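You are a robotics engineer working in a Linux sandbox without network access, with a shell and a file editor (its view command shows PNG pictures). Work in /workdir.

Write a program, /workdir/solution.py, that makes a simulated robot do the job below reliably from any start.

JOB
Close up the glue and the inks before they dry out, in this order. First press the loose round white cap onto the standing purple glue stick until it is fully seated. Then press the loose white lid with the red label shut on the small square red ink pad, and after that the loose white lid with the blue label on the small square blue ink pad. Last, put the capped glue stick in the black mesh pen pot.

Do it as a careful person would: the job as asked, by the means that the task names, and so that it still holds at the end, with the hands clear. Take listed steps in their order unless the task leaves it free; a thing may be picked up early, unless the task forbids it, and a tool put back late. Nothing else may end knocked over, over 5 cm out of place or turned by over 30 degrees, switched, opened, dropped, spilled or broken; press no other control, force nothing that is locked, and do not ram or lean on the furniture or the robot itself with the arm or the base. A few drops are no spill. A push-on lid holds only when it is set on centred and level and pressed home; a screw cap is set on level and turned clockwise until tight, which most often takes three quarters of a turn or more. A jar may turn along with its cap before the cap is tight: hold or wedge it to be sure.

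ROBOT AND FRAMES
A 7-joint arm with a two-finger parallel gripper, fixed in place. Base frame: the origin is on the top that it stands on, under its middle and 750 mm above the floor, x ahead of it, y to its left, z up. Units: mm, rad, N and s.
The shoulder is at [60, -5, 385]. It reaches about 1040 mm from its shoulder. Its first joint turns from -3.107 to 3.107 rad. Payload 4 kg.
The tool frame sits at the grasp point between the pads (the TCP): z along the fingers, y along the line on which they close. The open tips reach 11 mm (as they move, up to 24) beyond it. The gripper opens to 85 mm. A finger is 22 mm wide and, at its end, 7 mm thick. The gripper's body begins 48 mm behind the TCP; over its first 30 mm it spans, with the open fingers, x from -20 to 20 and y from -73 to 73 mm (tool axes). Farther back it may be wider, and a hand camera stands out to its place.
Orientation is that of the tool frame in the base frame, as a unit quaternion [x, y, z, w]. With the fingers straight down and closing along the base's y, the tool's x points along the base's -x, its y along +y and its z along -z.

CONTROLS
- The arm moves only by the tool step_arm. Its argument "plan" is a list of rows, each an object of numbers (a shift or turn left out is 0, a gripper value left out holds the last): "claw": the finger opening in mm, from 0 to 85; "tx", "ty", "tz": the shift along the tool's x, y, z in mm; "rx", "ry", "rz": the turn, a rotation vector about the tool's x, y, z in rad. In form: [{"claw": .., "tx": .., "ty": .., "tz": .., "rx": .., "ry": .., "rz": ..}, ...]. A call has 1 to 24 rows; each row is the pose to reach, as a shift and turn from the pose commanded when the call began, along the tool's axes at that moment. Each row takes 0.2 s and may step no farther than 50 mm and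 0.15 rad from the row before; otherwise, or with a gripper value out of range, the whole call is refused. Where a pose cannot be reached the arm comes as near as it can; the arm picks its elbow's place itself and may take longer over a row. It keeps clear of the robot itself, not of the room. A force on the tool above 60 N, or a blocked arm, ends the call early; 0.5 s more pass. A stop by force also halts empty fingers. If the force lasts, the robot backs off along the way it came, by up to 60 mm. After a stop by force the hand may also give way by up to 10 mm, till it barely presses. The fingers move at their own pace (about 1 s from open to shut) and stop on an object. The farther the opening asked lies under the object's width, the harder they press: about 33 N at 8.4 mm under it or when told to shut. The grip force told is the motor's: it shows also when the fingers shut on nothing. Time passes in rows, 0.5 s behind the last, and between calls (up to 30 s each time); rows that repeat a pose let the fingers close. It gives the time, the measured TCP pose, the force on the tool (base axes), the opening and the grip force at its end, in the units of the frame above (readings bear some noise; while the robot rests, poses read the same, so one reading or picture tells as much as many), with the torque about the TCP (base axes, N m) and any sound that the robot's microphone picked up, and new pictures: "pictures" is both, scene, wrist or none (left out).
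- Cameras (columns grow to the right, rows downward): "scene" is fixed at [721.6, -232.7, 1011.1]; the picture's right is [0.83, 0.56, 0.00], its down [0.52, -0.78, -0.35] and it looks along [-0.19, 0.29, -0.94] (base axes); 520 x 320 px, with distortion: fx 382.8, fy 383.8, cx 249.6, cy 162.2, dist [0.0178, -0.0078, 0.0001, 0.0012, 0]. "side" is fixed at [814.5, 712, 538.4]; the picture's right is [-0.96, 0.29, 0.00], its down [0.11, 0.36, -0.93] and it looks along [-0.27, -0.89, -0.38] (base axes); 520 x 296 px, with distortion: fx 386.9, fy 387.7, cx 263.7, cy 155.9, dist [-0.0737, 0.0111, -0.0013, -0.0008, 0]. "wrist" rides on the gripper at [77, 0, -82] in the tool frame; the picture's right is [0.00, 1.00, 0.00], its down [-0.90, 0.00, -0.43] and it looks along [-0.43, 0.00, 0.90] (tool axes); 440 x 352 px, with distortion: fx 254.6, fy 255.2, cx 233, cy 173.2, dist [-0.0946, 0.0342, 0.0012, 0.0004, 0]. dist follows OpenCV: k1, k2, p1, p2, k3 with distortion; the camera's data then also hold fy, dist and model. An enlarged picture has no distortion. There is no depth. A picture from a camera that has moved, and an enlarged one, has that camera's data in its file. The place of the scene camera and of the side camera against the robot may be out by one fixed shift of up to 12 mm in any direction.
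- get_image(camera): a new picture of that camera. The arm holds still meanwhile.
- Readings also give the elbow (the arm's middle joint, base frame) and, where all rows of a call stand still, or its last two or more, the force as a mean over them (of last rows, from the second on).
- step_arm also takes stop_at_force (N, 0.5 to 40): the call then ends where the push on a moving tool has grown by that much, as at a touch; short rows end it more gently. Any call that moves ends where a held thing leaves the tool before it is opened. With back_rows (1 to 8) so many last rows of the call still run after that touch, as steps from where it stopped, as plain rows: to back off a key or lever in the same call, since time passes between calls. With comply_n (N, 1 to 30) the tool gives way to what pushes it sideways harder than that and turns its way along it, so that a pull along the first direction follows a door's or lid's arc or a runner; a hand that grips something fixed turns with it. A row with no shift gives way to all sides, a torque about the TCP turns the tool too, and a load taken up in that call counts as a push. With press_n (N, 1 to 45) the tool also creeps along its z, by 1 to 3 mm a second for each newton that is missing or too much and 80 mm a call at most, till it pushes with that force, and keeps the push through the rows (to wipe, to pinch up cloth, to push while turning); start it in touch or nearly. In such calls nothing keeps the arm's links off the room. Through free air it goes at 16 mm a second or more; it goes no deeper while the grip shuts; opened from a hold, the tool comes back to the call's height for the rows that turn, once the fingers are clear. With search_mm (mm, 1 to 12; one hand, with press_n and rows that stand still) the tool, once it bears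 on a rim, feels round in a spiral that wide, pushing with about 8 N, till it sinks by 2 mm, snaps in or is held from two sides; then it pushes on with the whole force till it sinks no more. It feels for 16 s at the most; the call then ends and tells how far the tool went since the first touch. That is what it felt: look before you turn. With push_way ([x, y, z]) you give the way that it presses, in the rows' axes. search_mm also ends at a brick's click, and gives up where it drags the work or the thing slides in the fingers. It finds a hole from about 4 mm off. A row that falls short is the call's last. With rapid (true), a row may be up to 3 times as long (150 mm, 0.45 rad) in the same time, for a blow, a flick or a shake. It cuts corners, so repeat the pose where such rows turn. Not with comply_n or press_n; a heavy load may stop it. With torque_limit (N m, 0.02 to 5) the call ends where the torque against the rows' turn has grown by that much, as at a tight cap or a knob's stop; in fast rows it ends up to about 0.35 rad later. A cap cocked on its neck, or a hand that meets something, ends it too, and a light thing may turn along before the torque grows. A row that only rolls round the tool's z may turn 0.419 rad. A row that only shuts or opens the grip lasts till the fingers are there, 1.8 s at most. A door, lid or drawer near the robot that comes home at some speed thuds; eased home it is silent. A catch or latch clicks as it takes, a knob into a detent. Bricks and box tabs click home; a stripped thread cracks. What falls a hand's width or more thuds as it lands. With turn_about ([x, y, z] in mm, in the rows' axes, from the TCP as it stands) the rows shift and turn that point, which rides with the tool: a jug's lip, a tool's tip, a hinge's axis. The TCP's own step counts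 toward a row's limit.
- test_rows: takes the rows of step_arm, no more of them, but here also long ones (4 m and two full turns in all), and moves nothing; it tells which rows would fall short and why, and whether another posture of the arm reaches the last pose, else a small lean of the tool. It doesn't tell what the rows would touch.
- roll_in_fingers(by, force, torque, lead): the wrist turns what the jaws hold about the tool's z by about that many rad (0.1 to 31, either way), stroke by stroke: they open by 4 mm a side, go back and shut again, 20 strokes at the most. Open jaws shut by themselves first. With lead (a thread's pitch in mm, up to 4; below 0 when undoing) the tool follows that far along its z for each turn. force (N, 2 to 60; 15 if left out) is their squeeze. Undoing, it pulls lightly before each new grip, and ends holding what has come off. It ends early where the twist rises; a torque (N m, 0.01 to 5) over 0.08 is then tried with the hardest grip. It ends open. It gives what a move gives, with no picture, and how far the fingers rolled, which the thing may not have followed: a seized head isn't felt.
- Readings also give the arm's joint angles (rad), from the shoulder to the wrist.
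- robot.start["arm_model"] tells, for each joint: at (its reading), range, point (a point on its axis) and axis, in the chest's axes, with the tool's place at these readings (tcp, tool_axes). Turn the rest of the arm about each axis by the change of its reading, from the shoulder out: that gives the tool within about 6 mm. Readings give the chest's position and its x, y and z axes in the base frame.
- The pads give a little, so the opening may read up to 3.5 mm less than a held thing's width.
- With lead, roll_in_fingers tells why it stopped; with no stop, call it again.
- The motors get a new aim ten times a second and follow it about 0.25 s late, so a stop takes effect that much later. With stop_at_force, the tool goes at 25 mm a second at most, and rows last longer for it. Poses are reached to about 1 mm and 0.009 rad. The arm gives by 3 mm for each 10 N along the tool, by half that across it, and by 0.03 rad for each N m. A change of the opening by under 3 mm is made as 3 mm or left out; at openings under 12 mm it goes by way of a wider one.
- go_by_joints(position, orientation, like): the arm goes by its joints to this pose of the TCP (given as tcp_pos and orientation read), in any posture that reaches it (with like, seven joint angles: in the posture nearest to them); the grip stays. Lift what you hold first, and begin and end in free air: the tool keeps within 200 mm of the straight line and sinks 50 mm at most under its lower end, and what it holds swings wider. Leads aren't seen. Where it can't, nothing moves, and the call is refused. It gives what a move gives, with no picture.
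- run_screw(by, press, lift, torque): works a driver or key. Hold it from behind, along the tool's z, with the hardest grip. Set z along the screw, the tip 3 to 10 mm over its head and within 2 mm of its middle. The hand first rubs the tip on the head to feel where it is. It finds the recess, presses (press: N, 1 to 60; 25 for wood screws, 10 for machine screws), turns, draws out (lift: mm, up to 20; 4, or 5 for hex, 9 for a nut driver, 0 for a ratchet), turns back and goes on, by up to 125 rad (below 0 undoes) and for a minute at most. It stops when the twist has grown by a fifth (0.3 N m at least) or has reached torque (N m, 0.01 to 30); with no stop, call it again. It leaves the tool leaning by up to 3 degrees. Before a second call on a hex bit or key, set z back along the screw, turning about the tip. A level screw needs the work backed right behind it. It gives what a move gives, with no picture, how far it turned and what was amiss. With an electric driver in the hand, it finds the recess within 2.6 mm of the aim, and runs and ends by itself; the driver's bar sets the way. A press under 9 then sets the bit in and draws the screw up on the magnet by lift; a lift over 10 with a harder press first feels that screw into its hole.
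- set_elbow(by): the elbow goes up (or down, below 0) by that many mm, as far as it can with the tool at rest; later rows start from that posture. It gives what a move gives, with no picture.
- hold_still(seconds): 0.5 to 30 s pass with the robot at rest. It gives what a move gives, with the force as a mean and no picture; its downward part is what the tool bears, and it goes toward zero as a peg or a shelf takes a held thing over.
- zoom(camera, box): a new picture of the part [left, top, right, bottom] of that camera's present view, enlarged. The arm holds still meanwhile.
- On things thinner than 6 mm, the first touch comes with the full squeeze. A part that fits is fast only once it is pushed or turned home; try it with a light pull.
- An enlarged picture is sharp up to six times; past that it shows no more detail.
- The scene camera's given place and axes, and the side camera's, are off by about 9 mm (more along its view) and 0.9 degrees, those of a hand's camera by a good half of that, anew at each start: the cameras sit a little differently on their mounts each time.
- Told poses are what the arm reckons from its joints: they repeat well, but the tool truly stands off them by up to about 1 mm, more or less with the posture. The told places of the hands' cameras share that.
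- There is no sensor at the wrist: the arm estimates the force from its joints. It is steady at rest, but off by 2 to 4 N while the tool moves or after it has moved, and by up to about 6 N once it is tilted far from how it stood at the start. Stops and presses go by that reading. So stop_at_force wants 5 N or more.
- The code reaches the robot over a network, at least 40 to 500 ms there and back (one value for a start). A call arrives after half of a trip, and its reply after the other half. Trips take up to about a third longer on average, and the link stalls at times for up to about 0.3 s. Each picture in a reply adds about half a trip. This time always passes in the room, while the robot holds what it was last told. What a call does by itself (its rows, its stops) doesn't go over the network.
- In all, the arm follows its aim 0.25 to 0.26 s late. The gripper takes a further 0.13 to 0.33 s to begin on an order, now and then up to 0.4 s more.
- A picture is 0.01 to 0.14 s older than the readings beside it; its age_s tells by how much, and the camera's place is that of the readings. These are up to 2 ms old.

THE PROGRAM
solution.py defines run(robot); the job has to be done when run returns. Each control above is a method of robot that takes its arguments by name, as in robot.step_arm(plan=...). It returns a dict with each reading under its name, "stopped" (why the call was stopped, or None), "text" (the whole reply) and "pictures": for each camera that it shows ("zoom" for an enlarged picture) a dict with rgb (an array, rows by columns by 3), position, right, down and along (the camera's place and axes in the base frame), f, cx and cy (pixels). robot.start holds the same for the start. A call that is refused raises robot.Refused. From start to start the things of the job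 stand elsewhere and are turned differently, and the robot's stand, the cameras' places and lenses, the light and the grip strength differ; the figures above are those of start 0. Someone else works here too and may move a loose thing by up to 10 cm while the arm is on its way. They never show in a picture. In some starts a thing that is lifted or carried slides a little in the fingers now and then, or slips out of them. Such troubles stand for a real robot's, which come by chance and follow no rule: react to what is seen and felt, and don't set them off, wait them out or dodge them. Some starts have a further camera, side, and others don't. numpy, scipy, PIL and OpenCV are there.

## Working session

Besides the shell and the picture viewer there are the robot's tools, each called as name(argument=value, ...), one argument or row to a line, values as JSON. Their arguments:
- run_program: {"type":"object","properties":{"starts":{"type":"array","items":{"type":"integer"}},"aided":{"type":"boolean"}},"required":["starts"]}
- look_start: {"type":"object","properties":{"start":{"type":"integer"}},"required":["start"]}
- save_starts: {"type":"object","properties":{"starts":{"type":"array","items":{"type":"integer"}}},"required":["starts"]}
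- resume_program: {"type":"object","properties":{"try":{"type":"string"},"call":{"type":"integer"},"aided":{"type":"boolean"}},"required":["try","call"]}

Start 0 reads:
time_s: 0.0
tcp_pos: [420.5, 186.8, 382.5]
orientation: [0.0, 1.0, 0.0, 0.001]
contact_force: [0.0, 0.0, 0.0]
wrist_torque: [0.0, 0.0, 0.0]
grip_width: 85.3
grasp_force: 0.2
joint angles: [-0.023, 0.33, -0.675, 1.618, 0.215, 1.267, 2.45]
elbow: [192.9, -9.9, 783.9]
chest position: [0.1, 0.3, 384.8]
chest axes: [[1.0, -0.0004, 0.0], [0.0004, 1.0, 0.0], [0.0, 0.0, 1.0]]
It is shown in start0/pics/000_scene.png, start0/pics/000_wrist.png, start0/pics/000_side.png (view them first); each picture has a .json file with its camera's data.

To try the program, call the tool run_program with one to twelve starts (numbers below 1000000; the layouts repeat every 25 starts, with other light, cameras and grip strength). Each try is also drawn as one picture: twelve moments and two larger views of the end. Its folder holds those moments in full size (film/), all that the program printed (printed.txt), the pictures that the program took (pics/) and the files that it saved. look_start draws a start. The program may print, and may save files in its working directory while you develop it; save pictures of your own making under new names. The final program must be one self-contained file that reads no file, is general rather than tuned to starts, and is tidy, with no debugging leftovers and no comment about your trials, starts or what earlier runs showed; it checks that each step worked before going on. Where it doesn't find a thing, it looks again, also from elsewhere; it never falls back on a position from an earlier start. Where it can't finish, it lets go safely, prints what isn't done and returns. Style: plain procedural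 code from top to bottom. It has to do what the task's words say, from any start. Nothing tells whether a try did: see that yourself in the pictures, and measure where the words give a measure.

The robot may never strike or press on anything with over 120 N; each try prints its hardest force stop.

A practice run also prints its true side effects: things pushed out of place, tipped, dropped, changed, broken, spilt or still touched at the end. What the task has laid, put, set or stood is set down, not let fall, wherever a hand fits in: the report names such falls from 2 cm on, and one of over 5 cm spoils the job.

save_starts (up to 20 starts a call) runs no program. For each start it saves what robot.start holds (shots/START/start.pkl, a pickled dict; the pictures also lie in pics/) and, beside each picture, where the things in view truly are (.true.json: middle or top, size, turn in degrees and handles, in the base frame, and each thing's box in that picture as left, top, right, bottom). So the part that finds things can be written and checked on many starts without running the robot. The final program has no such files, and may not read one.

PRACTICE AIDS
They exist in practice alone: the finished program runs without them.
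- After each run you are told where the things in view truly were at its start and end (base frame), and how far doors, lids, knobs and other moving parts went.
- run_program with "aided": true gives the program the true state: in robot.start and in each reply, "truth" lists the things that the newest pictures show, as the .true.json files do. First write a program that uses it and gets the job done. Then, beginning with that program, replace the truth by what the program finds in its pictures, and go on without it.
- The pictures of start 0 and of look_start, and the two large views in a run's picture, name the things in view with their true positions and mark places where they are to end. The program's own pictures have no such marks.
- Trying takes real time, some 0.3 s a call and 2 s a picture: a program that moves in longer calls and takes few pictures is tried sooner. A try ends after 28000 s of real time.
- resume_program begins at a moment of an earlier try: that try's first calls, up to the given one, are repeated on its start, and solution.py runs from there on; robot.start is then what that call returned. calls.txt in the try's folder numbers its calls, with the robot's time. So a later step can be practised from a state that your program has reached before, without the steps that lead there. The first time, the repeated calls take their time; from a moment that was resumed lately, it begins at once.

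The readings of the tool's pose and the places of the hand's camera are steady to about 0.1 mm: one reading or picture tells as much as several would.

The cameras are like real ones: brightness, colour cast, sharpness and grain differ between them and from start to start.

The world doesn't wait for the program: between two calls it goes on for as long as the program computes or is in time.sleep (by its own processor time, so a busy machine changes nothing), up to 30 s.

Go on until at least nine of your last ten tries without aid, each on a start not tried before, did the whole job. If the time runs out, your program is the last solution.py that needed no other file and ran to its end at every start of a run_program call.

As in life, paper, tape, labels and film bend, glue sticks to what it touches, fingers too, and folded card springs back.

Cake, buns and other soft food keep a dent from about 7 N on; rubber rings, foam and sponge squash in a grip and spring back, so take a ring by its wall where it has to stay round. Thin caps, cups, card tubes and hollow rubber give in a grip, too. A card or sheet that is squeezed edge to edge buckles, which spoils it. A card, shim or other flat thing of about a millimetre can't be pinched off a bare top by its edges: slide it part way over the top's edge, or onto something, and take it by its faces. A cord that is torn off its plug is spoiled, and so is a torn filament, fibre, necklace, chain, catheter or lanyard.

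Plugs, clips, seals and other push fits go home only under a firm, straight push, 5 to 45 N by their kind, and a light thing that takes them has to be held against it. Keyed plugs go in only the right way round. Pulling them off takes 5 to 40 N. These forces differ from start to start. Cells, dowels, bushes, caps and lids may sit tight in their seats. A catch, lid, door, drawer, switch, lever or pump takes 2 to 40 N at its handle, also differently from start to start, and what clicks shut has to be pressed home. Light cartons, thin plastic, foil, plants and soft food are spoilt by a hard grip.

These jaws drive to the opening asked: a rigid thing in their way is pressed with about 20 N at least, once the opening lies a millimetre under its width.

```bash
cd /workdir; ls -laR . | head -50; cat start0/pics/*.json; nproc; python3 -V; pip list 2>/dev/null
```

```text
.:
total 16
drwxr-xr-x  4 agent agent 4096 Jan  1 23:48 .
drwxr-xr-x 22 root  root  4096 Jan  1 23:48 ..
drwxr-xr-x  2 agent agent 4096 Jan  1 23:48 pics
drwxr-xr-x  3 agent agent 4096 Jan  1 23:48 start0

./pics:
total 8
drwxr-xr-x 2 agent agent 4096 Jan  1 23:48 .
drwxr-xr-x 4 agent agent 4096 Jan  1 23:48 ..

./start0:
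total 12
drwxr-xr-x 3 agent agent 4096 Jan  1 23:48 .
drwxr-xr-x 4 agent agent 4096 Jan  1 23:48 ..
drwxr-xr-x 2 agent agent 4096 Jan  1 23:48 pics

./start0/pics:
total 704
drwxr-xr-x 2 agent agent   4096 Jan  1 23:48 .
drwxr-xr-x 3 agent agent   4096 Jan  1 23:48 ..
-rw-r--r-- 1 agent agent    271 Jan  1  1970 000_scene.json
-rw-r--r-- 1 agent agent 279897 Jan  1  1970 000_scene.png
-rw-r--r-- 1 agent agent    274 Jan  1  1970 000_side.json
-rw-r--r-- 1 agent agent 215894 Jan  1  1970 000_side.png
-rw-r--r-- 1 agent agent    268 Jan  1  1970 000_wrist.json
-rw-r--r-- 1 agent agent 196974 Jan  1  1970 000_wrist.png
{"position": [721.6, -232.7, 1011.1], "right": [0.8313, 0.5559, 0.0], "down": [0.5209, -0.779, -0.3489], "along": [-0.1939, 0.29, -0.9372], "f": 382.8, "cx": 249.6, "cy": 162.2, "fy": 383.8, "dist": [0.0178, -0.0078, 0.0001, 0.0012, 0], "model": "radial", "age_s": 0.111}{"position": [814.5, 712.0, 538.4], "right": [-0.9577, 0.2879, 0.0], "down": [0.1091, 0.363, -0.9254], "along": [-0.2664, -0.8862, -0.3791], "f": 386.9, "cx": 263.7, "cy": 155.9, "fy": 387.7, "dist": [-0.0737, 0.0111, -0.0013, -0.0008, 0], "model": "radial", "age_s": 0.132}{"position": [341.9, 186.1, 463.5], "right": [0.0, 1.0, -0.0008], "down": [0.9022, 0.0004, 0.4313], "along": [0.4313, -0.0008, -0.9022], "f": 254.6, "cx": 233.0, "cy": 173.2, "fy": 255.2, "dist": [-0.0946, 0.0342, 0.0012, 0.0004, 0], "model": "radial", "age_s": 0.115}2
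Python 3.13.15
```

View /workdir/start0/pics/000_scene.png

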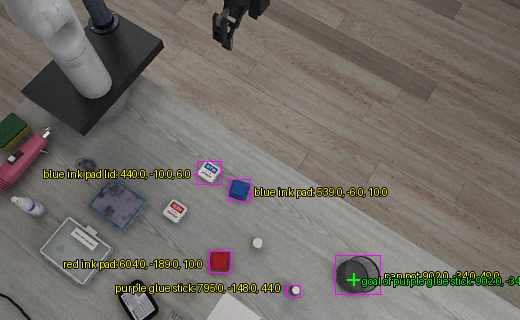

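View /workdir/start0/pics/000_wrist.png

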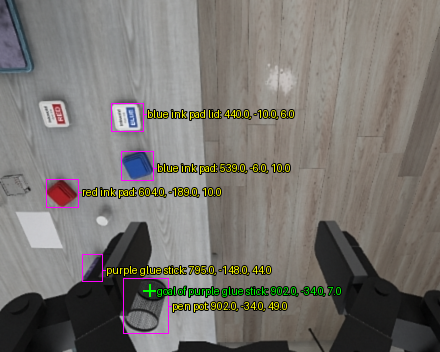

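View /workdir/start0/pics/000_side.png

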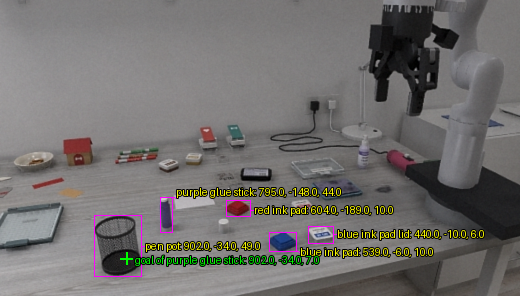

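save_starts(
  starts=[0,1,2,3,4,5,6,7,8,9,10,11,12,13,14],
)

```text
shots/0: start.pkl, pics/000_scene.true.json, pics/000_wrist.true.json, pics/000_side.true.json
shots/1: start.pkl, pics/000_scene.true.json, pics/000_wrist.true.json, pics/000_side.true.json
shots/2: start.pkl, pics/000_scene.true.json, pics/000_wrist.true.json, pics/000_side.true.json
shots/3: start.pkl, pics/000_scene.true.json, pics/000_wrist.true.json, pics/000_side.true.json
shots/4: start.pkl, pics/000_scene.true.json, pics/000_wrist.true.json, pics/000_side.true.json
shots/5: start.pkl, pics/000_scene.true.json, pics/000_wrist.true.json, pics/000_side.true.json
shots/6: start.pkl, pics/000_scene.true.json, pics/000_wrist.true.json, pics/000_side.true.json
shots/7: start.pkl, pics/000_scene.true.json, pics/000_wrist.true.json, pics/000_side.true.json
shots/8: start.pkl, pics/000_scene.true.json, pics/000_wrist.true.json, pics/000_side.true.json
shots/9: start.pkl, pics/000_scene.true.json, pics/000_wrist.true.json, pics/000_side.true.json
shots/10: start.pkl, pics/000_scene.true.json, pics/000_wrist.true.json, pics/000_side.true.json
shots/11: start.pkl, pics/000_scene.true.json, pics/000_wrist.true.json, pics/000_side.true.json
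shots/12: start.pkl, pics/000_scene.true.json, pics/000_wrist.true.json, pics/000_side.true.json
shots/13: start.pkl, pics/000_scene.true.json, pics/000_wrist.true.json, pics/000_side.true.json
shots/14: start.pkl, pics/000_scene.true.json, pics/000_wrist.true.json, pics/000_side.true.json
```

```bash
cd /workdir; ls -R shots/0; cat shots/0/pics/000_scene.true.json; echo; cat shots/0/pics/000_wrist.true.json; python3 -c "
import pickle
s=pickle.load(open('shots/0/start.pkl','rb'))
for k,v in s.items():
    if k=='pictures':
        for c,p in v.items(): print(c,{a:(b if a!='rgb' else b.shape) for a,b in p.items()})
    else: print(k,v)
"; python3 -c "
import numpy,scipy,cv2,PIL;print(numpy.__version__,scipy.__version__,cv2.__version__,PIL.__version__)"; python3 -c "import matplotlib"; python3 -c "import sklearn"; python3 -c "import torch"; which gcc; free -g
```

```text
shots/0:
pics
start.pkl

shots/0/pics:
000_scene.json
000_scene.png
000_scene.true.json
000_side.json
000_side.png
000_side.true.json
000_wrist.json
000_wrist.png
000_wrist.true.json
{"time_s": 0.0, "things": [{"name": "purple glue stick", "centre": [795.0, -148.0, 44.0], "size": [25.0, 25.0, 87.0], "yaw": -34.0, "tilt": 0, "foot_top_z": [0.0, 87.0], "box": [287, 285, 300, 297]}, {"name": "red ink pad", "centre": [604.0, -189.0, 10.0], "size": [50.0, 50.0, 20.0], "yaw": 32.0, "tilt": 0, "foot_top_z": [0.0, 20.0], "box": [209, 251, 230, 272]}, {"name": "blue ink pad", "centre": [539.0, -6.0, 10.0], "size": [50.0, 50.0, 20.0], "yaw": 17.0, "tilt": 0, "foot_top_z": [0.0, 20.0], "box": [228, 179, 250, 201]}, {"name": "pen pot", "centre": [902.0, -34.0, 49.0], "size": [80.0, 80.0, 98.0], "yaw": 132.0, "tilt": 0, "foot_top_z": [0.0, 98.0], "box": [335, 255, 380, 294]}, {"name": "blue ink pad lid", "centre": [440.0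, -10.0, 6.0], "size": [50.0, 50.0, 12.0], "yaw": 180.0, "tilt": 0, "foot_top_z": [0.0, 12.0], "box": [197, 161, 221, 184]}]}
{"time_s": 0.0, "things": [{"name": "purple glue stick", "centre": [795.0, -148.0, 44.0], "size": [25.0, 25.0, 87.0], "yaw": -34.0, "tilt": 0, "foot_top_z": [0.0, 87.0], "box": [82, 254, 102, 281]}, {"name": "red ink pad", "centre": [604.0, -189.0, 10.0], "size": [50.0, 50.0, 20.0], "yaw": 32.0, "tilt": 0, "foot_top_z": [0.0, 20.0], "box": [46, 179, 78, 207]}, {"name": "blue ink pad", "centre": [539.0, -6.0, 10.0], "size": [50.0, 50.0, 20.0], "yaw": 17.0, "tilt": 0, "foot_top_z": [0.0, 20.0], "box": [121, 151, 153, 180]}, {"name": "pen pot", "centre": [902.0, -34.0, 49.0], "size": [80.0, 80.0, 98.0], "yaw": 132.0, "tilt": 0, "foot_top_z": [0.0, 98.0], "box": [123, 278, 168, 333]}, {"name": "blue ink pad lid", "centre": [440.0, -10.0, 6.0], "size": [50.0, 50.0, 12.0], "yaw": 180.0, "tilt": 0, "foot_top_z": [0.0, 12.0], "box": [111, 103, 143, 131]}]}stopped None
text time_s: 0.0
tcp_pos: [420.5, 186.8, 382.5]
orientation: [0.0, 1.0, 0.0, 0.001]
contact_force: [0.0, 0.0, 0.0]
wrist_torque: [0.0, 0.0, 0.0]
grip_width: 85.3
grasp_force: 0.2
joint angles: [-0.023, 0.33, -0.675, 1.618, 0.215, 1.267, 2.45]
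elbow: [192.9, -9.9, 783.9]
chest position: [0.1, 0.3, 384.8]
chest axes: [[1.0, -0.0004, 0.0], [0.0004, 1.0, 0.0], [0.0, 0.0, 1.0]]
time_s 0.0
tcp_pos [420.5, 186.8, 382.5]
orientation [0.0, 1.0, 0.0, 0.001]
contact_force [0.0, 0.0, 0.0]
wrist_torque [0.0, 0.0, 0.0]
grip_width 85.3
grasp_force 0.2
joint angles [-0.023, 0.33, -0.675, 1.618, 0.215, 1.267, 2.45]
elbow [192.9, -9.9, 783.9]
chest position [0.1, 0.3, 384.8]
chest axes [[1.0, -0.0004, 0.0], [0.0004, 1.0, 0.0], [0.0, 0.0, 1.0]]
scene {'position': array([ 721.6, -232.7, 1011.1]), 'right': array([0.8313, 0.5559, 0.    ]), 'down': array([ 0.5209, -0.779 , -0.3489]), 'along': array([-0.1939,  0.29  , -0.9372]), 'f': 382.8, 'cx': 249.6, 'cy': 162.2, 'fy': 383.8, 'dist': array([ 0.0178, -0.0078,  0.0001,  0.0012,  0.    ]), 'model': 'radial', 'age_s': 0.111, 'rgb': (320, 520, 3)}
wrist {'position': array([341.9, 186.1, 463.5]), 'right': array([ 0.e+00,  1.e+00, -8.e-04]), 'down': array([9.022e-01, 4.000e-04, 4.313e-01]), 'along': array([ 4.313e-01, -8.000e-04, -9.022e-01]), 'f': 254.6, 'cx': 233.0, 'cy': 173.2, 'fy': 255.2, 'dist': array([-0.0946,  0.0342,  0.0012,  0.0004,  0.    ]), 'model': 'radial', 'age_s': 0.115, 'rgb': (352, 440, 3)}
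side {'position': array([814.5, 712. , 538.4]), 'right': array([-0.9577,  0.2879,  0.    ]), 'down': array([ 0.1091,  0.363 , -0.9254]), 'along': array([-0.2664, -0.8862, -0.3791]), 'f': 386.9, 'cx': 263.7, 'cy': 155.9, 'fy': 387.7, 'dist': array([-0.0737,  0.0111, -0.0013, -0.0008,  0.    ]), 'model': 'radial', 'age_s': 0.132, 'rgb': (296, 520, 3)}
arm_model {'at': [-0.02269, 0.33039, -0.67579, 1.61792, 0.21468, 1.26781, 2.45027], 'range': [[-3.05433, 3.05433], [-2.19911, 2.19911], [-3.05433, 3.05433], [0.03491, 2.53073], [-3.05433, 3.05433], [-2.04204, 2.04204], [-3.05433, 3.05433]], 'point': [[60.0, 0.0, -128.3], [59.9, -5.4, 0.0], [128.0, -13.3, 199.0], [192.6, -9.8, 399.3], [342.3, 122.0, 338.6], [420.1, 186.6, 307.1], [420.2, 186.8, 139.6]], 'axis': [[0.0, 0.0, 1.0], [0.0228, 0.9997, 0.0], [-0.3244, 0.0074, -0.9459], [-0.5737, 0.7935, 0.203], [-0.7359, -0.6082, 0.2975], [-0.6372, 0.7707, -0.0004], [-0.001, -0.0003, 1.0]], 'slides': [False, False, False, False, False, False, False], 'tcp': [420.3, 186.8, -2.4], 'tool_axes': [[-1.0, 0.0005, -0.001], [0.0005, 1.0, 0.0003], [0.001, 0.0003, -1.0]]}
2.3.5 1.16.1 4.12.0 12.3.0
               total        used        free      shared  buff/cache   available
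Mem:               3           0           3           0           0           3
Swap:              0           0           0Traceback (most recent call last):
  File "<string>", line 1, in <module>
    import matplotlib
ModuleNotFoundError: No module named 'matplotlib'
Traceback (most recent call last):
  File "<string>", line 1, in <module>
    import sklearn
ModuleNotFoundError: No module named 'sklearn'
Traceback (most recent call last):
  File "<string>", line 1, in <module>
    import torch
ModuleNotFoundError: No module named 'torch'
which: no gcc in (/usr/local/sbin:/usr/local/bin:/usr/sbin:/usr/bin:/sbin:/bin)
```

```bash
cd /workdir; cat > show_truth.py <<'E'
import json,glob,pickle,sys
for i in range(25):
    d={}
    fs=glob.glob(f'shots/{i}/pics/*.true.json')
    if not fs: continue
    for f in fs:
        for t in json.load(open(f))['things']:
            d.setdefault(t['name'],[t,[]])[1].append(f.split('_')[-1][:2])
    s=pickle.load(open(f'shots/{i}/start.pkl','rb'))
    print(i,s['tcp_pos'],s['orientation'],list(s['pictures']),s['pictures']['scene']['position'],s['pictures']['scene']['rgb'].shape, s['pictures']['wrist']['f'])
    for n,(t,c) in sorted(d.items()): print('   ',n,t['centre'],t['size'],t['yaw'],t['tilt'],c)
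E
python3 show_truth.py
python3 -c "
import cv2,numpy as np
for cam in ['scene','wrist','side']:
  for g,r in enumerate([range(0,6),range(6,12)]):
    ims=[cv2.imread(f'shots/{i}/pics/000_{cam}.png') for i in r]
    cv2.imwrite(f'm_{cam}{g}.png',np.vstack([np.hstack(ims[:3]),np.hstack(ims[3:])]))
"
```

```text
0 [420.5, 186.8, 382.5] [0.0, 1.0, 0.0, 0.001] ['scene', 'wrist', 'side'] [ 721.6 -232.7 1011.1] (320, 520, 3) 254.6
    blue ink pad [539.0, -6.0, 10.0] [50.0, 50.0, 20.0] 17.0 0 ['wr', 'si', 'sc']
    blue ink pad lid [440.0, -10.0, 6.0] [50.0, 50.0, 12.0] 180.0 0 ['wr', 'si', 'sc']
    pen pot [902.0, -34.0, 49.0] [80.0, 80.0, 98.0] 132.0 0 ['wr', 'si', 'sc']
    purple glue stick [795.0, -148.0, 44.0] [25.0, 25.0, 87.0] -34.0 0 ['wr', 'si', 'sc']
    red ink pad [604.0, -189.0, 10.0] [50.0, 50.0, 20.0] 32.0 0 ['wr', 'si', 'sc']
1 [449.2, 163.9, 310.2] [0.0, 1.0, 0.0, 0.0] ['scene', 'wrist', 'side'] [ 420.4  231.3 1101.6] (320, 520, 3) 254.6
    black ink pad [478.0, 12.0, 11.0] [100.0, 69.0, 15.0] -154.0 180 ['wr', 'si', 'sc']
    black ink pad lid [478.0, 12.0, 6.0] [97.0, 66.0, 11.0] -154.0 180 ['wr', 'si', 'sc']
    blue ink pad [396.0, 467.0, 10.0] [50.0, 50.0, 20.0] 52.0 0 ['wr', 'si', 'sc']
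    blue ink pad lid [177.0, 233.0, 6.0] [50.0, 50.0, 12.0] -135.0 0 ['wr', 'si', 'sc']
    bone stamp [366.0, -115.0, 6.0] [34.0, 18.0, 3.0] -135.0 0 ['wr', 'si', 'sc']
    dog stamp [545.0, 89.0, 19.0] [49.0, 54.0, 3.0] -135.0 0 ['wr', 'si', 'sc']
    large acrylic block [544.0, 87.0, 9.0] [71.0, 81.0, 17.0] 45.0 180 ['wr', 'si', 'sc']
    paw stamp [642.0, -41.0, 19.0] [23.0, 21.0, 3.0] -135.0 0 ['wr', 'si', 'sc']
    pen pot [630.0, 593.0, 49.0] [80.0, 80.0, 98.0] 136.0 0 ['wr', 'si', 'sc']
    purple glue stick [485.0, 590.0, 44.0] [25.0, 25.0, 87.0] -40.0 0 ['wr', 'si', 'sc']
    purple glue stick cap [396.0, 325.0, 15.0] [25.0, 25.0, 29.0] -135.0 0 ['wr', 'si', 'sc']
    red ink pad [325.0, 229.0, 10.0] [50.0, 50.0, 20.0] 13.0 0 ['wr', 'si', 'sc']
    red ink pad lid [269.0, 127.0, 6.0] [50.0, 50.0, 12.0] -135.0 0 ['wr', 'si', 'sc']
    small acrylic block [471.0, 137.0, 12.0] [42.0, 48.0, 17.0] -130.0 0 ['wr', 'si', 'sc']
    square acrylic block [641.0, -40.0, 9.0] [40.0, 40.0, 17.0] 45.0 180 ['wr', 'si', 'sc']Traceback (most recent call last):
  File "/workdir/show_truth.py", line 11, in <module>
    for n,(t,c) in sorted(d.items()): print('   ',n,t['centre'],t['size'],t['yaw'],t['tilt'],c)
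                                                                ~^^^^^^^^
KeyError: 'size'
```

View /workdir/m_scene0.png

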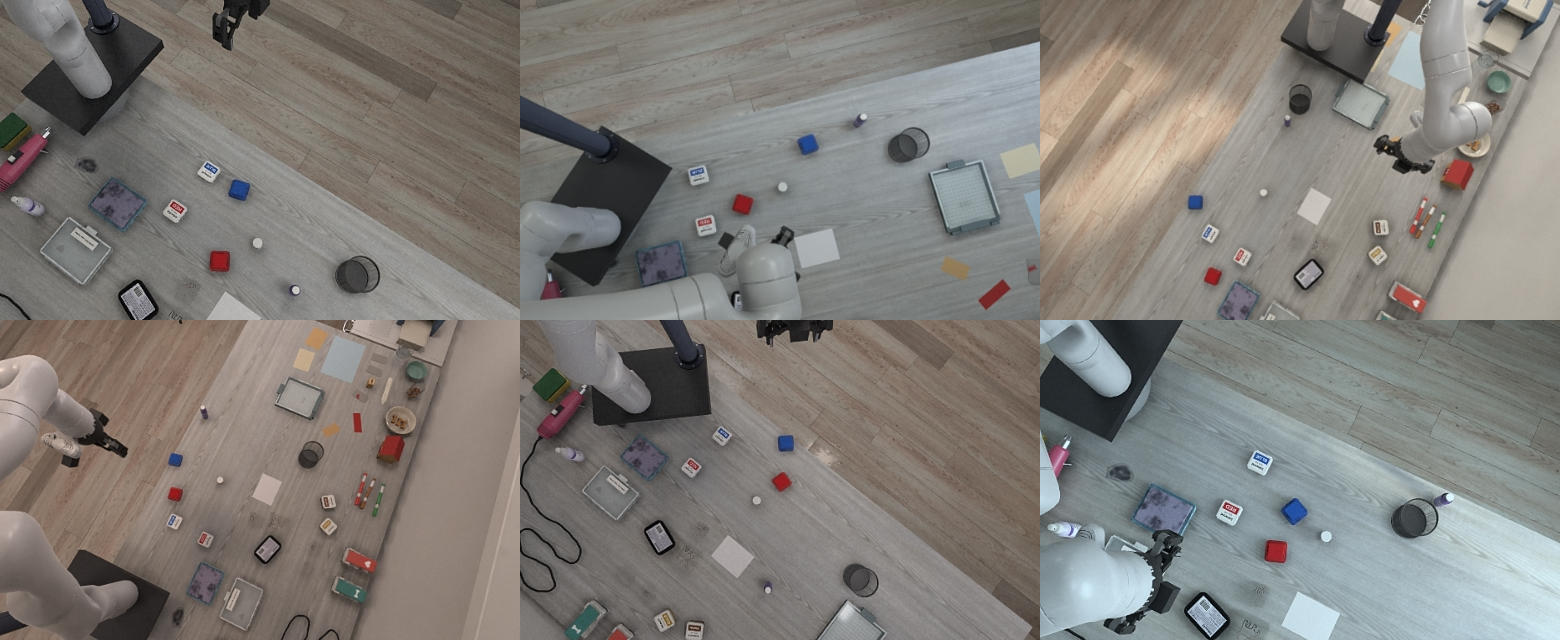

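View /workdir/m_scene1.png

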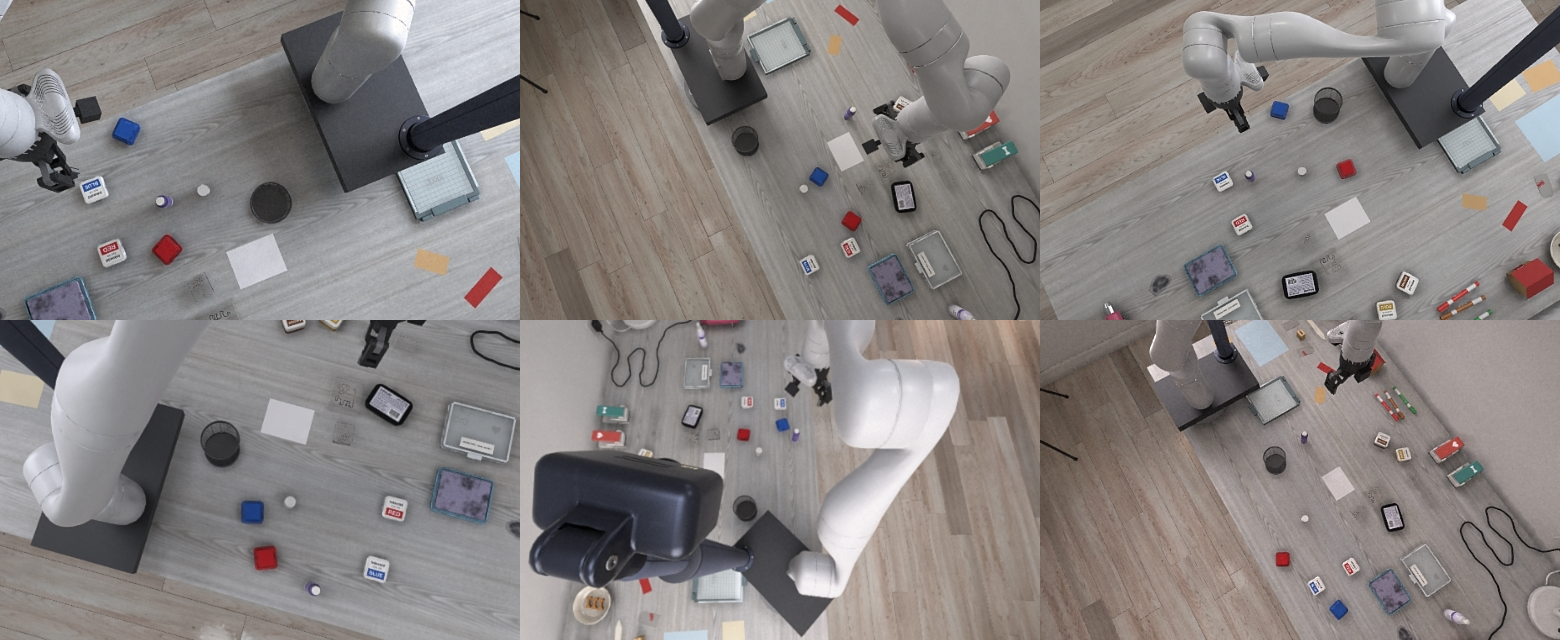

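```bash
cd /workdir; cat > show_truth.py <<'E'
import json,glob,pickle,sys
import numpy as np
for i in map(int,sys.argv[1:]):
    d={}
    fs=glob.glob(f'shots/{i}/pics/*.true.json')
    if not fs: continue
    for f in fs:
        for t in json.load(open(f))['things']:
            d.setdefault(t['name'],[t,[]])[1].append(f.split('_')[-1][:2])
    s=pickle.load(open(f'shots/{i}/start.pkl','rb'))
    print(i,s['tcp_pos'],s['orientation'],s['pictures']['scene']['position'],s['pictures']['side']['position'] if 'side' in s['pictures'] else None, s['pictures']['wrist']['f'], s['joint angles'])
    print('    ',' | '.join(f"{n.replace('purple ','').replace(' ink pad','')} {[int(x) for x in t['centre'][:2]]} {t.get('yaw')} r{np.hypot(*t['centre'][:2]):.0f} {''.join(x[1] for x in c)}" for n,(t,c) in sorted(d.items()) if any(k in n for k in ['blue ink','red ink','glue st','pen pot'])))
E
python3 show_truth.py $(seq 0 14); python3 -c "
import json
for t in json.load(open('shots/1/pics/000_scene.true.json'))['things']: print(t)" | cut -c1-220 | tail -12
```

```text
0 [420.5, 186.8, 382.5] [0.0, 1.0, 0.0, 0.001] [ 721.6 -232.7 1011.1] [814.5 712.  538.4] 254.6 [-0.023, 0.33, -0.675, 1.618, 0.215, 1.267, 2.45]
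     blue [539, -6] 17.0 r539 ric | blue lid [440, -10] 180.0 r440 ric | pen pot [902, -34] 132.0 r903 ric | glue stick [795, -148] -34.0 r809 ric | red [604, -189] 32.0 r633 ric
1 [449.2, 163.9, 310.2] [0.0, 1.0, 0.0, 0.0] [ 420.4  231.3 1101.6] [ 105.3 1120.4  376.9] 254.6 [-0.101, 0.463, -0.714, 1.714, 0.337, 1.091, 2.423]
     blue [396, 467] 52.0 r612 ric | blue lid [177, 233] -135.0 r293 ric | pen pot [630, 593] 136.0 r865 ric | glue stick [485, 590] -40.0 r764 ric | glue stick cap [396, 325] -135.0 r512 ric | red [325, 229] 13.0 r398 ric | red lid [269, 127] -135.0 r297 ric
2 [391.2, 394.4, 318.5] [0.0, 1.0, 0.0, 0.0] [ 670.8  224.  1154.7] [ -97.8 -543.   487.6] 254.6 [0.937, 0.555, 0.113, 1.389, -0.065, 1.201, 2.323]
     blue [793, -97] 120.0 r799 ric | pen pot [280, 45] -40.0 r284 ric | glue stick [372, 45] -101.0 r375 ric | red [977, 95] -171.0 r982 ric
3 [452.1, 158.6, 357.3] [0.0, 1.0, 0.001, 0.001] [ 351.9 -303.  1083.2] [800.3 625.2 514.7] 254.6 [-0.201, 0.445, -0.852, 1.618, 0.349, 1.239, 2.423]
     blue [563, 108] 103.0 r573 ric | blue lid [340, -10] 180.0 r340 ric | pen pot [798, -384] 129.0 r886 ric | glue stick [787, 84] -33.0 r791 ric | glue stick cap [560, -100] 180.0 r569 ric | red [437, 40] -168.0 r439 ric
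4 [88.9, 450.5, 411.8] [0.0, 1.0, 0.0, 0.0] [ 462.   371.  1113.9] [ 343.  1212.4  491.5] 254.6 [1.471, 0.347, -0.047, 1.414, 0.016, 1.381, 1.621]
     blue [222, 437] -93.0 r490 ric | pen pot [662, 607] -92.0 r898 ric | glue stick [658, 334] 66.0 r738 ric | red [345, 410] 119.0 r536 ric
5 [452.7, -300.8, 374.5] [0.0, 1.0, 0.0, 0.0] [ 621.8 -181.7 1060.2] [538.1 718.5 454.8] 254.6 [-0.421, 0.478, 0.382, 1.36, -0.178, 1.339, -2.337]
     blue [568, -79] -114.0 r573 ric | pen pot [820, 20] -1.0 r820 ric | glue stick [864, 92] 4.0 r869 ric | red [571, -182] -70.0 r599 ric | red lid [430, -150] 180.0 r455 ric
6 [542.9, -20.8, 312.1] [-0.001, 1.0, 0.0, 0.0] [332.7 162.3 985.5] [-173.7  600.2  446.6] 254.6 [-0.656, 0.768, -1.138, 1.494, 0.707, 1.333, 2.602]
     blue [501, -85] -135.0 r508 ric | blue lid [610, 10] 0.0 r610 ric | pen pot [269, 178] -87.0 r323 ric | glue stick [473, 93] 167.0 r482 ric | glue stick cap [390, 100] 0.0 r403 ric | red [508, 188] 115.0 r542 ric | red lid [620, 150] 0.0 r638 ric
7 [293.4, -421.9, 309.7] [0.0, 1.0, 0.0, 0.0] [ -16.  -443.8 1063.7] [    9.7 -1158.    444.5] 254.6 [-1.044, 0.492, 0.038, 1.527, -0.021, 1.122, -2.054]
     blue [164, -426] 120.0 r456 ric | pen pot [-2, -225] 127.0 r225 ric | glue stick [342, -287] -123.0 r446 ric | glue stick cap [100, -440] -90.0 r451 ric | red [193, -599] -61.0 r629 ric
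8 [540.3, -57.9, 347.2] [-0.001, 1.0, 0.0, 0.0] [ 568.4  280.8 1319.9] [ 671.4 -688.2  395.6] 254.6 [0.408, 0.559, 0.876, 1.471, -0.435, 1.314, -2.637]
     blue [405, -102] -134.0 r418 ric | blue lid [660, 10] 0.0 r660 ric | pen pot [280, -31] 88.0 r282 ric | glue stick [581, 42] 55.0 r583 ric | glue stick cap [440, 100] 0.0 r451 ric | red [319, 157] -99.0 r356 ric | red lid [670, 150] 0.0 r687 ric
9 [428.5, 362.2, 312.4] [0.0, 1.0, 0.0, 0.0] [ 329.4  -35.9 1000.1] [  45.2 -574.2  488.6] 254.6 [0.812, 0.564, 0.061, 1.393, -0.035, 1.185, 2.395]
     blue [316, 58] 104.0 r321 ric | pen pot [212, 177] 1.0 r276 ric | glue stick [480, -66] -19.0 r485 ric | red [370, -31] -159.0 r371 ric
10 [415.0, 337.1, 346.0] [0.0, 1.0, 0.0, 0.0] [  16.9   97.6 1021.4] [997.2  92.2 382.2] 254.6 [0.663, 0.483, -0.15, 1.426, 0.073, 1.237, 2.321]
     blue [431, 433] -29.0 r611 ric | blue lid [495, 509] 45.0 r710 ric | pen pot [72, 283] 75.0 r292 ric | glue stick [417, 351] 82.0 r545 ric | glue stick cap [276, 417] 45.0 r500 ric | red [286, 518] -144.0 r592 ric | red lid [403, 615] 45.0 r735 ric
11 [384.6, 384.6, 330.0] [0.0, 1.0, 0.001, 0.0] [ 692.8    6.6 1107.6] [1413.5   69.6  531.5] 254.6 [0.785, 0.525, -0.133, 1.408, 0.07, 1.211, 2.218]
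     blue [966, 34] -80.0 r967 ric | pen pot [400, 117] -43.0 r417 ric | glue stick [377, 260] -19.0 r458 ric | red [720, -45] 149.0 r721 ric
12 [465.9, -252.5, 310.2] [0.001, 1.0, 0.0, 0.0] [ 780.   -63.1 1012.8] [1137.3  427.8  407.2] 254.6 [-0.278, 0.499, 0.433, 1.553, -0.223, 1.138, -2.386]
     blue [427, 70] 50.0 r433 ric | blue lid [340, -10] 180.0 r340 ric | pen pot [675, -13] -93.0 r675 ric | glue stick [864, -33] -5.0 r865 ric | glue stick cap [560, -100] 180.0 r569 ric | red [429, -191] 83.0 r470 ric | red lid [330, -150] 180.0 r362 ric
13 [437.7, 171.4, 408.2] [0.0, 1.0, 0.0, 0.0] [ 530.6 -114.8 1147.5] [1400.8  389.3  425.7] 254.6 [-0.168, 0.375, -0.846, 1.524, 0.283, 1.372, 2.44]
     blue [589, 31] -125.0 r590 ric | pen pot [1019, -69] -31.0 r1021 ric | glue stick [552, -160] -152.0 r575 ric | red [699, -149] -139.0 r715 ric
14 [403.4, 364.1, 346.2] [0.0, 1.0, 0.0, 0.0] [ 738.8 -142.3 1085.9] [ 945.9 -663.5  487.6] 254.6 [0.85, 0.499, 0.059, 1.389, -0.03, 1.253, 2.354]
     blue [914, -90] 42.0 r918 ric | pen pot [331, 113] -40.0 r350 ric | glue stick [340, 227] 166.0 r409 ric | red [712, 170] 13.0 r732 ric
{'name': 'small acrylic block', 'centre': [471.0, 137.0, 12.0], 'size': [42.0, 48.0, 17.0], 'yaw': -130.0, 'tilt': 0, 'foot_top_z': [3.0, 20.0]}
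{'name': 'dog stamp', 'centre': [545.0, 89.0, 19.0], 'size': [49.0, 54.0, 3.0], 'yaw': -135.0, 'tilt': 0, 'foot_top_z': [17.0, 20.0]}
{'name': 'large acrylic block', 'centre': [544.0, 87.0, 9.0], 'size': [71.0, 81.0, 17.0], 'yaw': 45.0, 'tilt': 180, 'foot_top_z': [0.0, 17.0]}
{'name': 'black ink pad', 'centre': [478.0, 12.0, 11.0], 'size': [100.0, 69.0, 15.0], 'yaw': -154.0, 'tilt': 180, 'foot_top_z': [3.0, 18.0], 'box': [210, 291, 222, 311]}
{'name': 'white card scrap', 'centre': [561.0, 232.0, 0.0], 'corners': [[552.0, 164.0, 0.0], [629.0, 240.0, 0.0], [570.0, 299.0, 0.0], [493.0, 223.0, 0.0]], 'top_z': 0.0, 'own_corners': [[570.0, 299.0, 0.0], [493.0, 223.
{'name': 'purple glue stick cap', 'centre': [396.0, 325.0, 15.0], 'size': [25.0, 25.0, 29.0], 'yaw': -135.0, 'tilt': 0, 'foot_top_z': [0.0, 29.0], 'box': [258, 182, 267, 192]}
{'name': 'black ink pad lid', 'centre': [478.0, 12.0, 6.0], 'size': [97.0, 66.0, 11.0], 'yaw': -154.0, 'tilt': 180, 'foot_top_z': [0.0, 11.0]}
{'name': 'red ink pad lid', 'centre': [269.0, 127.0, 6.0], 'size': [50.0, 50.0, 12.0], 'yaw': -135.0, 'tilt': 0, 'foot_top_z': [0.0, 12.0], 'box': [175, 215, 197, 236]}
{'name': 'paw stamp', 'centre': [642.0, -41.0, 19.0], 'size': [23.0, 21.0, 3.0], 'yaw': -135.0, 'tilt': 0, 'foot_top_z': [17.0, 20.0]}
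{'name': 'square acrylic block', 'centre': [641.0, -40.0, 9.0], 'size': [40.0, 40.0, 17.0], 'yaw': 45.0, 'tilt': 180, 'foot_top_z': [0.0, 17.0]}
{'name': 'blue ink pad lid', 'centre': [177.0, 233.0, 6.0], 'size': [50.0, 50.0, 12.0], 'yaw': -135.0, 'tilt': 0, 'foot_top_z': [0.0, 12.0], 'box': [168, 166, 189, 186]}
{'name': 'bone stamp', 'centre': [366.0, -115.0, 6.0], 'size': [34.0, 18.0, 3.0], 'yaw': -135.0, 'tilt': 0, 'foot_top_z': [4.0, 7.0]}
```

View /workdir/m_side0.png

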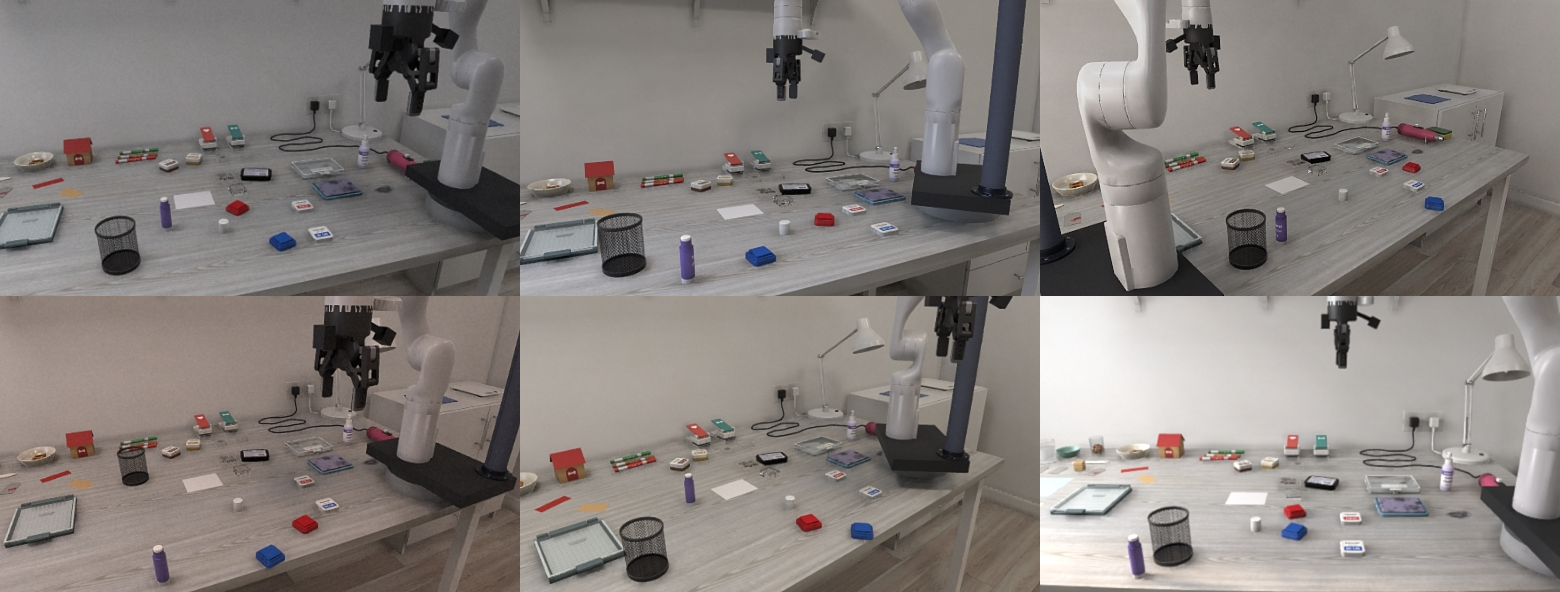

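View /workdir/m_wrist0.png

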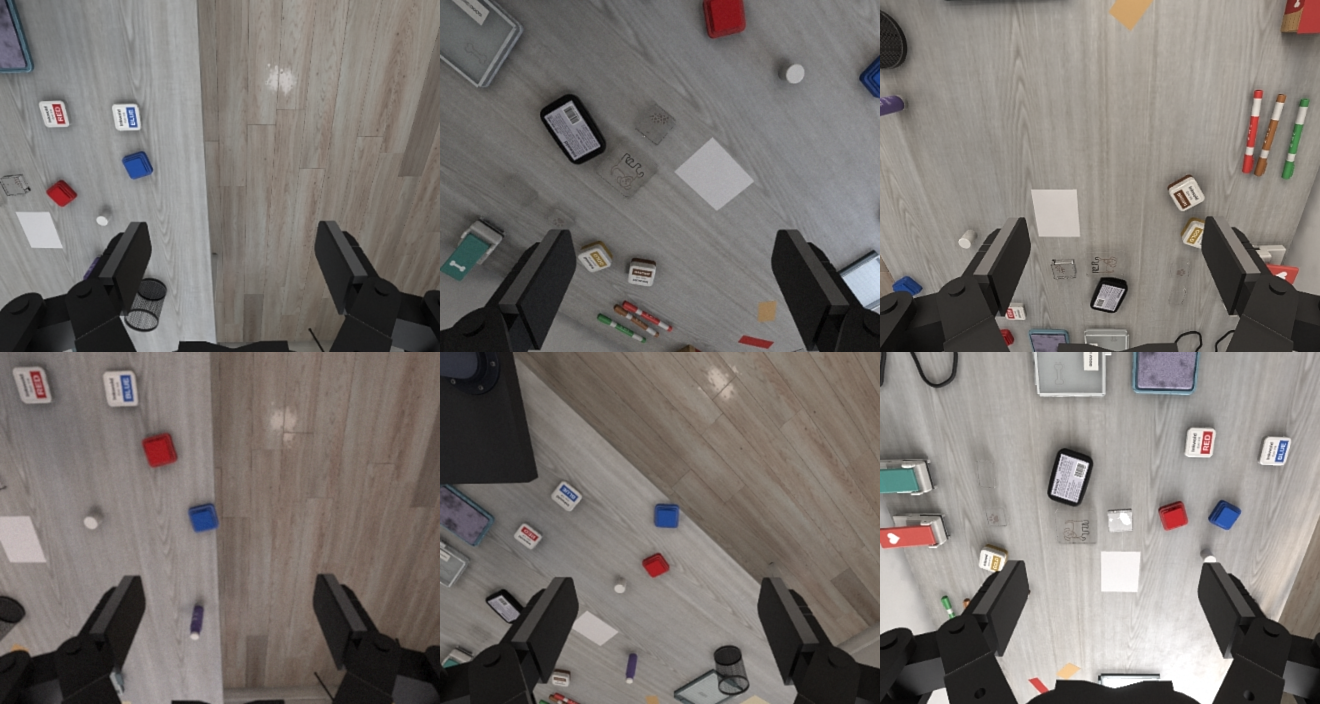

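```bash
cd /workdir; cat > solution.py <<'E'
import numpy as np, pickle
from scipy.spatial.transform import Rotation as Rot
LOG=[]
def pose(r): return np.array(r['tcp_pos'],float), Rot.from_quat(r['orientation']).as_matrix()
def frame(az,tilt=0):
    # camera side (tool x) toward az
    x=np.array([np.cos(az),np.sin(az),0]); z=np.array([0,0,-1.]); y=np.cross(z,x)
    R=np.c_[x,y,z]
    return R@Rot.from_rotvec([0,tilt,0]).as_matrix()
def move(robot,r,p,R,claw=None,**kw):
    for it in range(5):
        p0,R0=pose(r)
        d=R0.T@(np.array(p)-p0); w=Rot.from_matrix(R0.T@R).as_rotvec()
        n=int(np.ceil(max(np.linalg.norm(d)/45,np.linalg.norm(w)/0.14,1)))
        rows=[dict(zip(['tx','ty','tz','rx','ry','rz'],map(float,np.r_[d,w]*(i+1)/n))) for i in range(min(n,24))]
        if claw is not None:
            for q in rows: q['claw']=claw
        r=robot.step_arm(plan=rows,**kw)
        if n<=24: break
    print('move',np.round(p,1),r['tcp_pos'],r['stopped'],r['joint angles'])
    return r
def run(robot):
    r=robot.start
    T={t['name']:t for t in r['truth']}
    print(r['truth'][:3])
    def proj(c,p):
        v=np.array(p)-c['position']; return c['cx']+c['f']*(v@c['right'])/(v@c['along']),c['cy']+c['f']*(v@c['down'])/(v@c['along'])
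    def zoom(cam,c,p,w):
        u,v=proj(c,p)
        z=robot.zoom(camera=cam,box=[int(u-w),int(v-w),int(u+w),int(v+w)])
        print(z['text']); print({k:(v if k!='rgb' else v.shape) for k,v in z['pictures']['zoom'].items()}, list(z))
    zoom('side',r['pictures']['side'],np.array(r['tcp_pos'])+[0,0,80],80)
    for n,z in [('purple glue stick',120),('purple glue stick cap',60),('red ink pad',60),('red ink pad lid',60)]:
        c=np.array(T[n]['centre'])
        r=move(robot,r,[r['tcp_pos'][0],r['tcp_pos'][1],170],frame(np.pi))
        r=move(robot,r,[c[0],c[1],170],frame(np.pi))
        r=move(robot,r,[c[0],c[1],z],frame(np.pi),pictures='wrist')
        print(r['text'])
        zoom('wrist',r['pictures']['wrist'],c+[0,0,20 if z==120 else 0],65)
    r=move(robot,r,[r['tcp_pos'][0],r['tcp_pos'][1],250],frame(np.pi))
    for n in ['purple glue stick','purple glue stick cap','red ink pad','red ink pad lid','pen pot']:
        zoom('side',robot.start['pictures']['side'],T[n]['centre'],36)
E
```

```text
(no output)
```

run_program(
  starts=[6],
  aided=true,
)

```text
start 6: the program crashed; ended at 0 s after 1 calls; force stops 0; side effects: none; picture: runs/002_start6/film.png
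truly, at the start (base frame, mm): purple glue stick middle [473.0, 93.0, 44.0], turned 167.0 degrees; red ink pad middle [508.0, 188.0, 10.0], turned 115.0 degrees; blue ink pad middle [501.0, -85.0, 10.0], turned -135.0 degrees; pen pot middle [269.0, 178.0, 49.0], turned -87.0 degrees; blue ink pad lid middle [610.0, 10.0, 6.0], turned 0.0 degrees; purple glue stick cap middle [390.0, 100.0, 15.0], turned 0.0 degrees; red ink pad lid middle [620.0, 150.0, 6.0], turned 0.0 degrees; small acrylic block middle [470.0, 286.0, 12.0], turned 5.0 degrees; stamp scrubbing pad middle [760.0, 220.0, 7.0], turned 0.0 degrees
truly, at the end (base frame, mm): purple glue stick middle [473.0, 93.0, 44.0], turned 167.0 degrees; red ink pad middle [508.0, 188.0, 10.0], turned 115.0 degrees; blue ink pad middle [501.0, -85.0, 10.0], turned -135.0 degrees; pen pot middle [269.0, 178.0, 49.0], turned -87.0 degrees; blue ink pad lid middle [610.0, 10.0, 6.0], turned 0.0 degrees; purple glue stick cap middle [390.0, 100.0, 15.0], turned 0.0 degrees; red ink pad lid middle [620.0, 150.0, 6.0], turned 0.0 degrees; small acrylic block middle [470.0, 286.0, 12.0], turned 5.0 degrees; stamp scrubbing pad middle [760.0, 220.0, 7.0], turned 0.0 degrees
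[{'name': 'purple glue stick', 'centre': [473.0, 93.0, 44.0], 'size': [25.0, 25.0, 87.0], 'yaw': 167.0, 'tilt': 0, 'foot_top_z': [0.0, 87.0]}, {'name': 'red ink pad', 'centre': [508.0, 188.0, 10.0], 'size': [50.0, 50.0, 20.0], 'yaw': 115.0, 'tilt': 0, 'foot_top_z': [0.0, 20.0]}, {'name': 'blue ink pad', 'centre': [501.0, -85.0, 10.0], 'size': [50.0, 50.0, 20.0], 'yaw': -135.0, 'tilt': 0, 'foot_top_z': [0.0, 20.0]}]
Traceback (most recent call last):
  File "solution.py", line 32, in run
    zoom('side',r['pictures']['side'],np.array(r['tcp_pos'])+[0,0,80],80)
    ~~~~^^^^^^^^^^^^^^^^^^^^^^^^^^^^^^^^^^^^^^^^^^^^^^^^^^^^^^^^^^^^^^^^^
  File "solution.py", line 30, in zoom
    z=robot.zoom(camera=cam,box=[int(u-w),int(v-w),int(u+w),int(v+w)])
Refused: -25 is not a number from 0 to 296
```

```bash
cd /workdir; python3 - <<'E'
s=open('solution.py').read()
s=s.replace("box=[int(u-w),int(v-w),int(u+w),int(v+w)]","box=[max(0,int(u-w)),max(0,int(v-w)),min(W,int(u+w)),min(H,int(v+w))]").replace("u,v=proj(c,p)","u,v=proj(c,p); H,W=c['rgb'].shape[:2]; v=max(v,w)")
open('solution.py','w').write(s)
E
```

```text
(no output)
```

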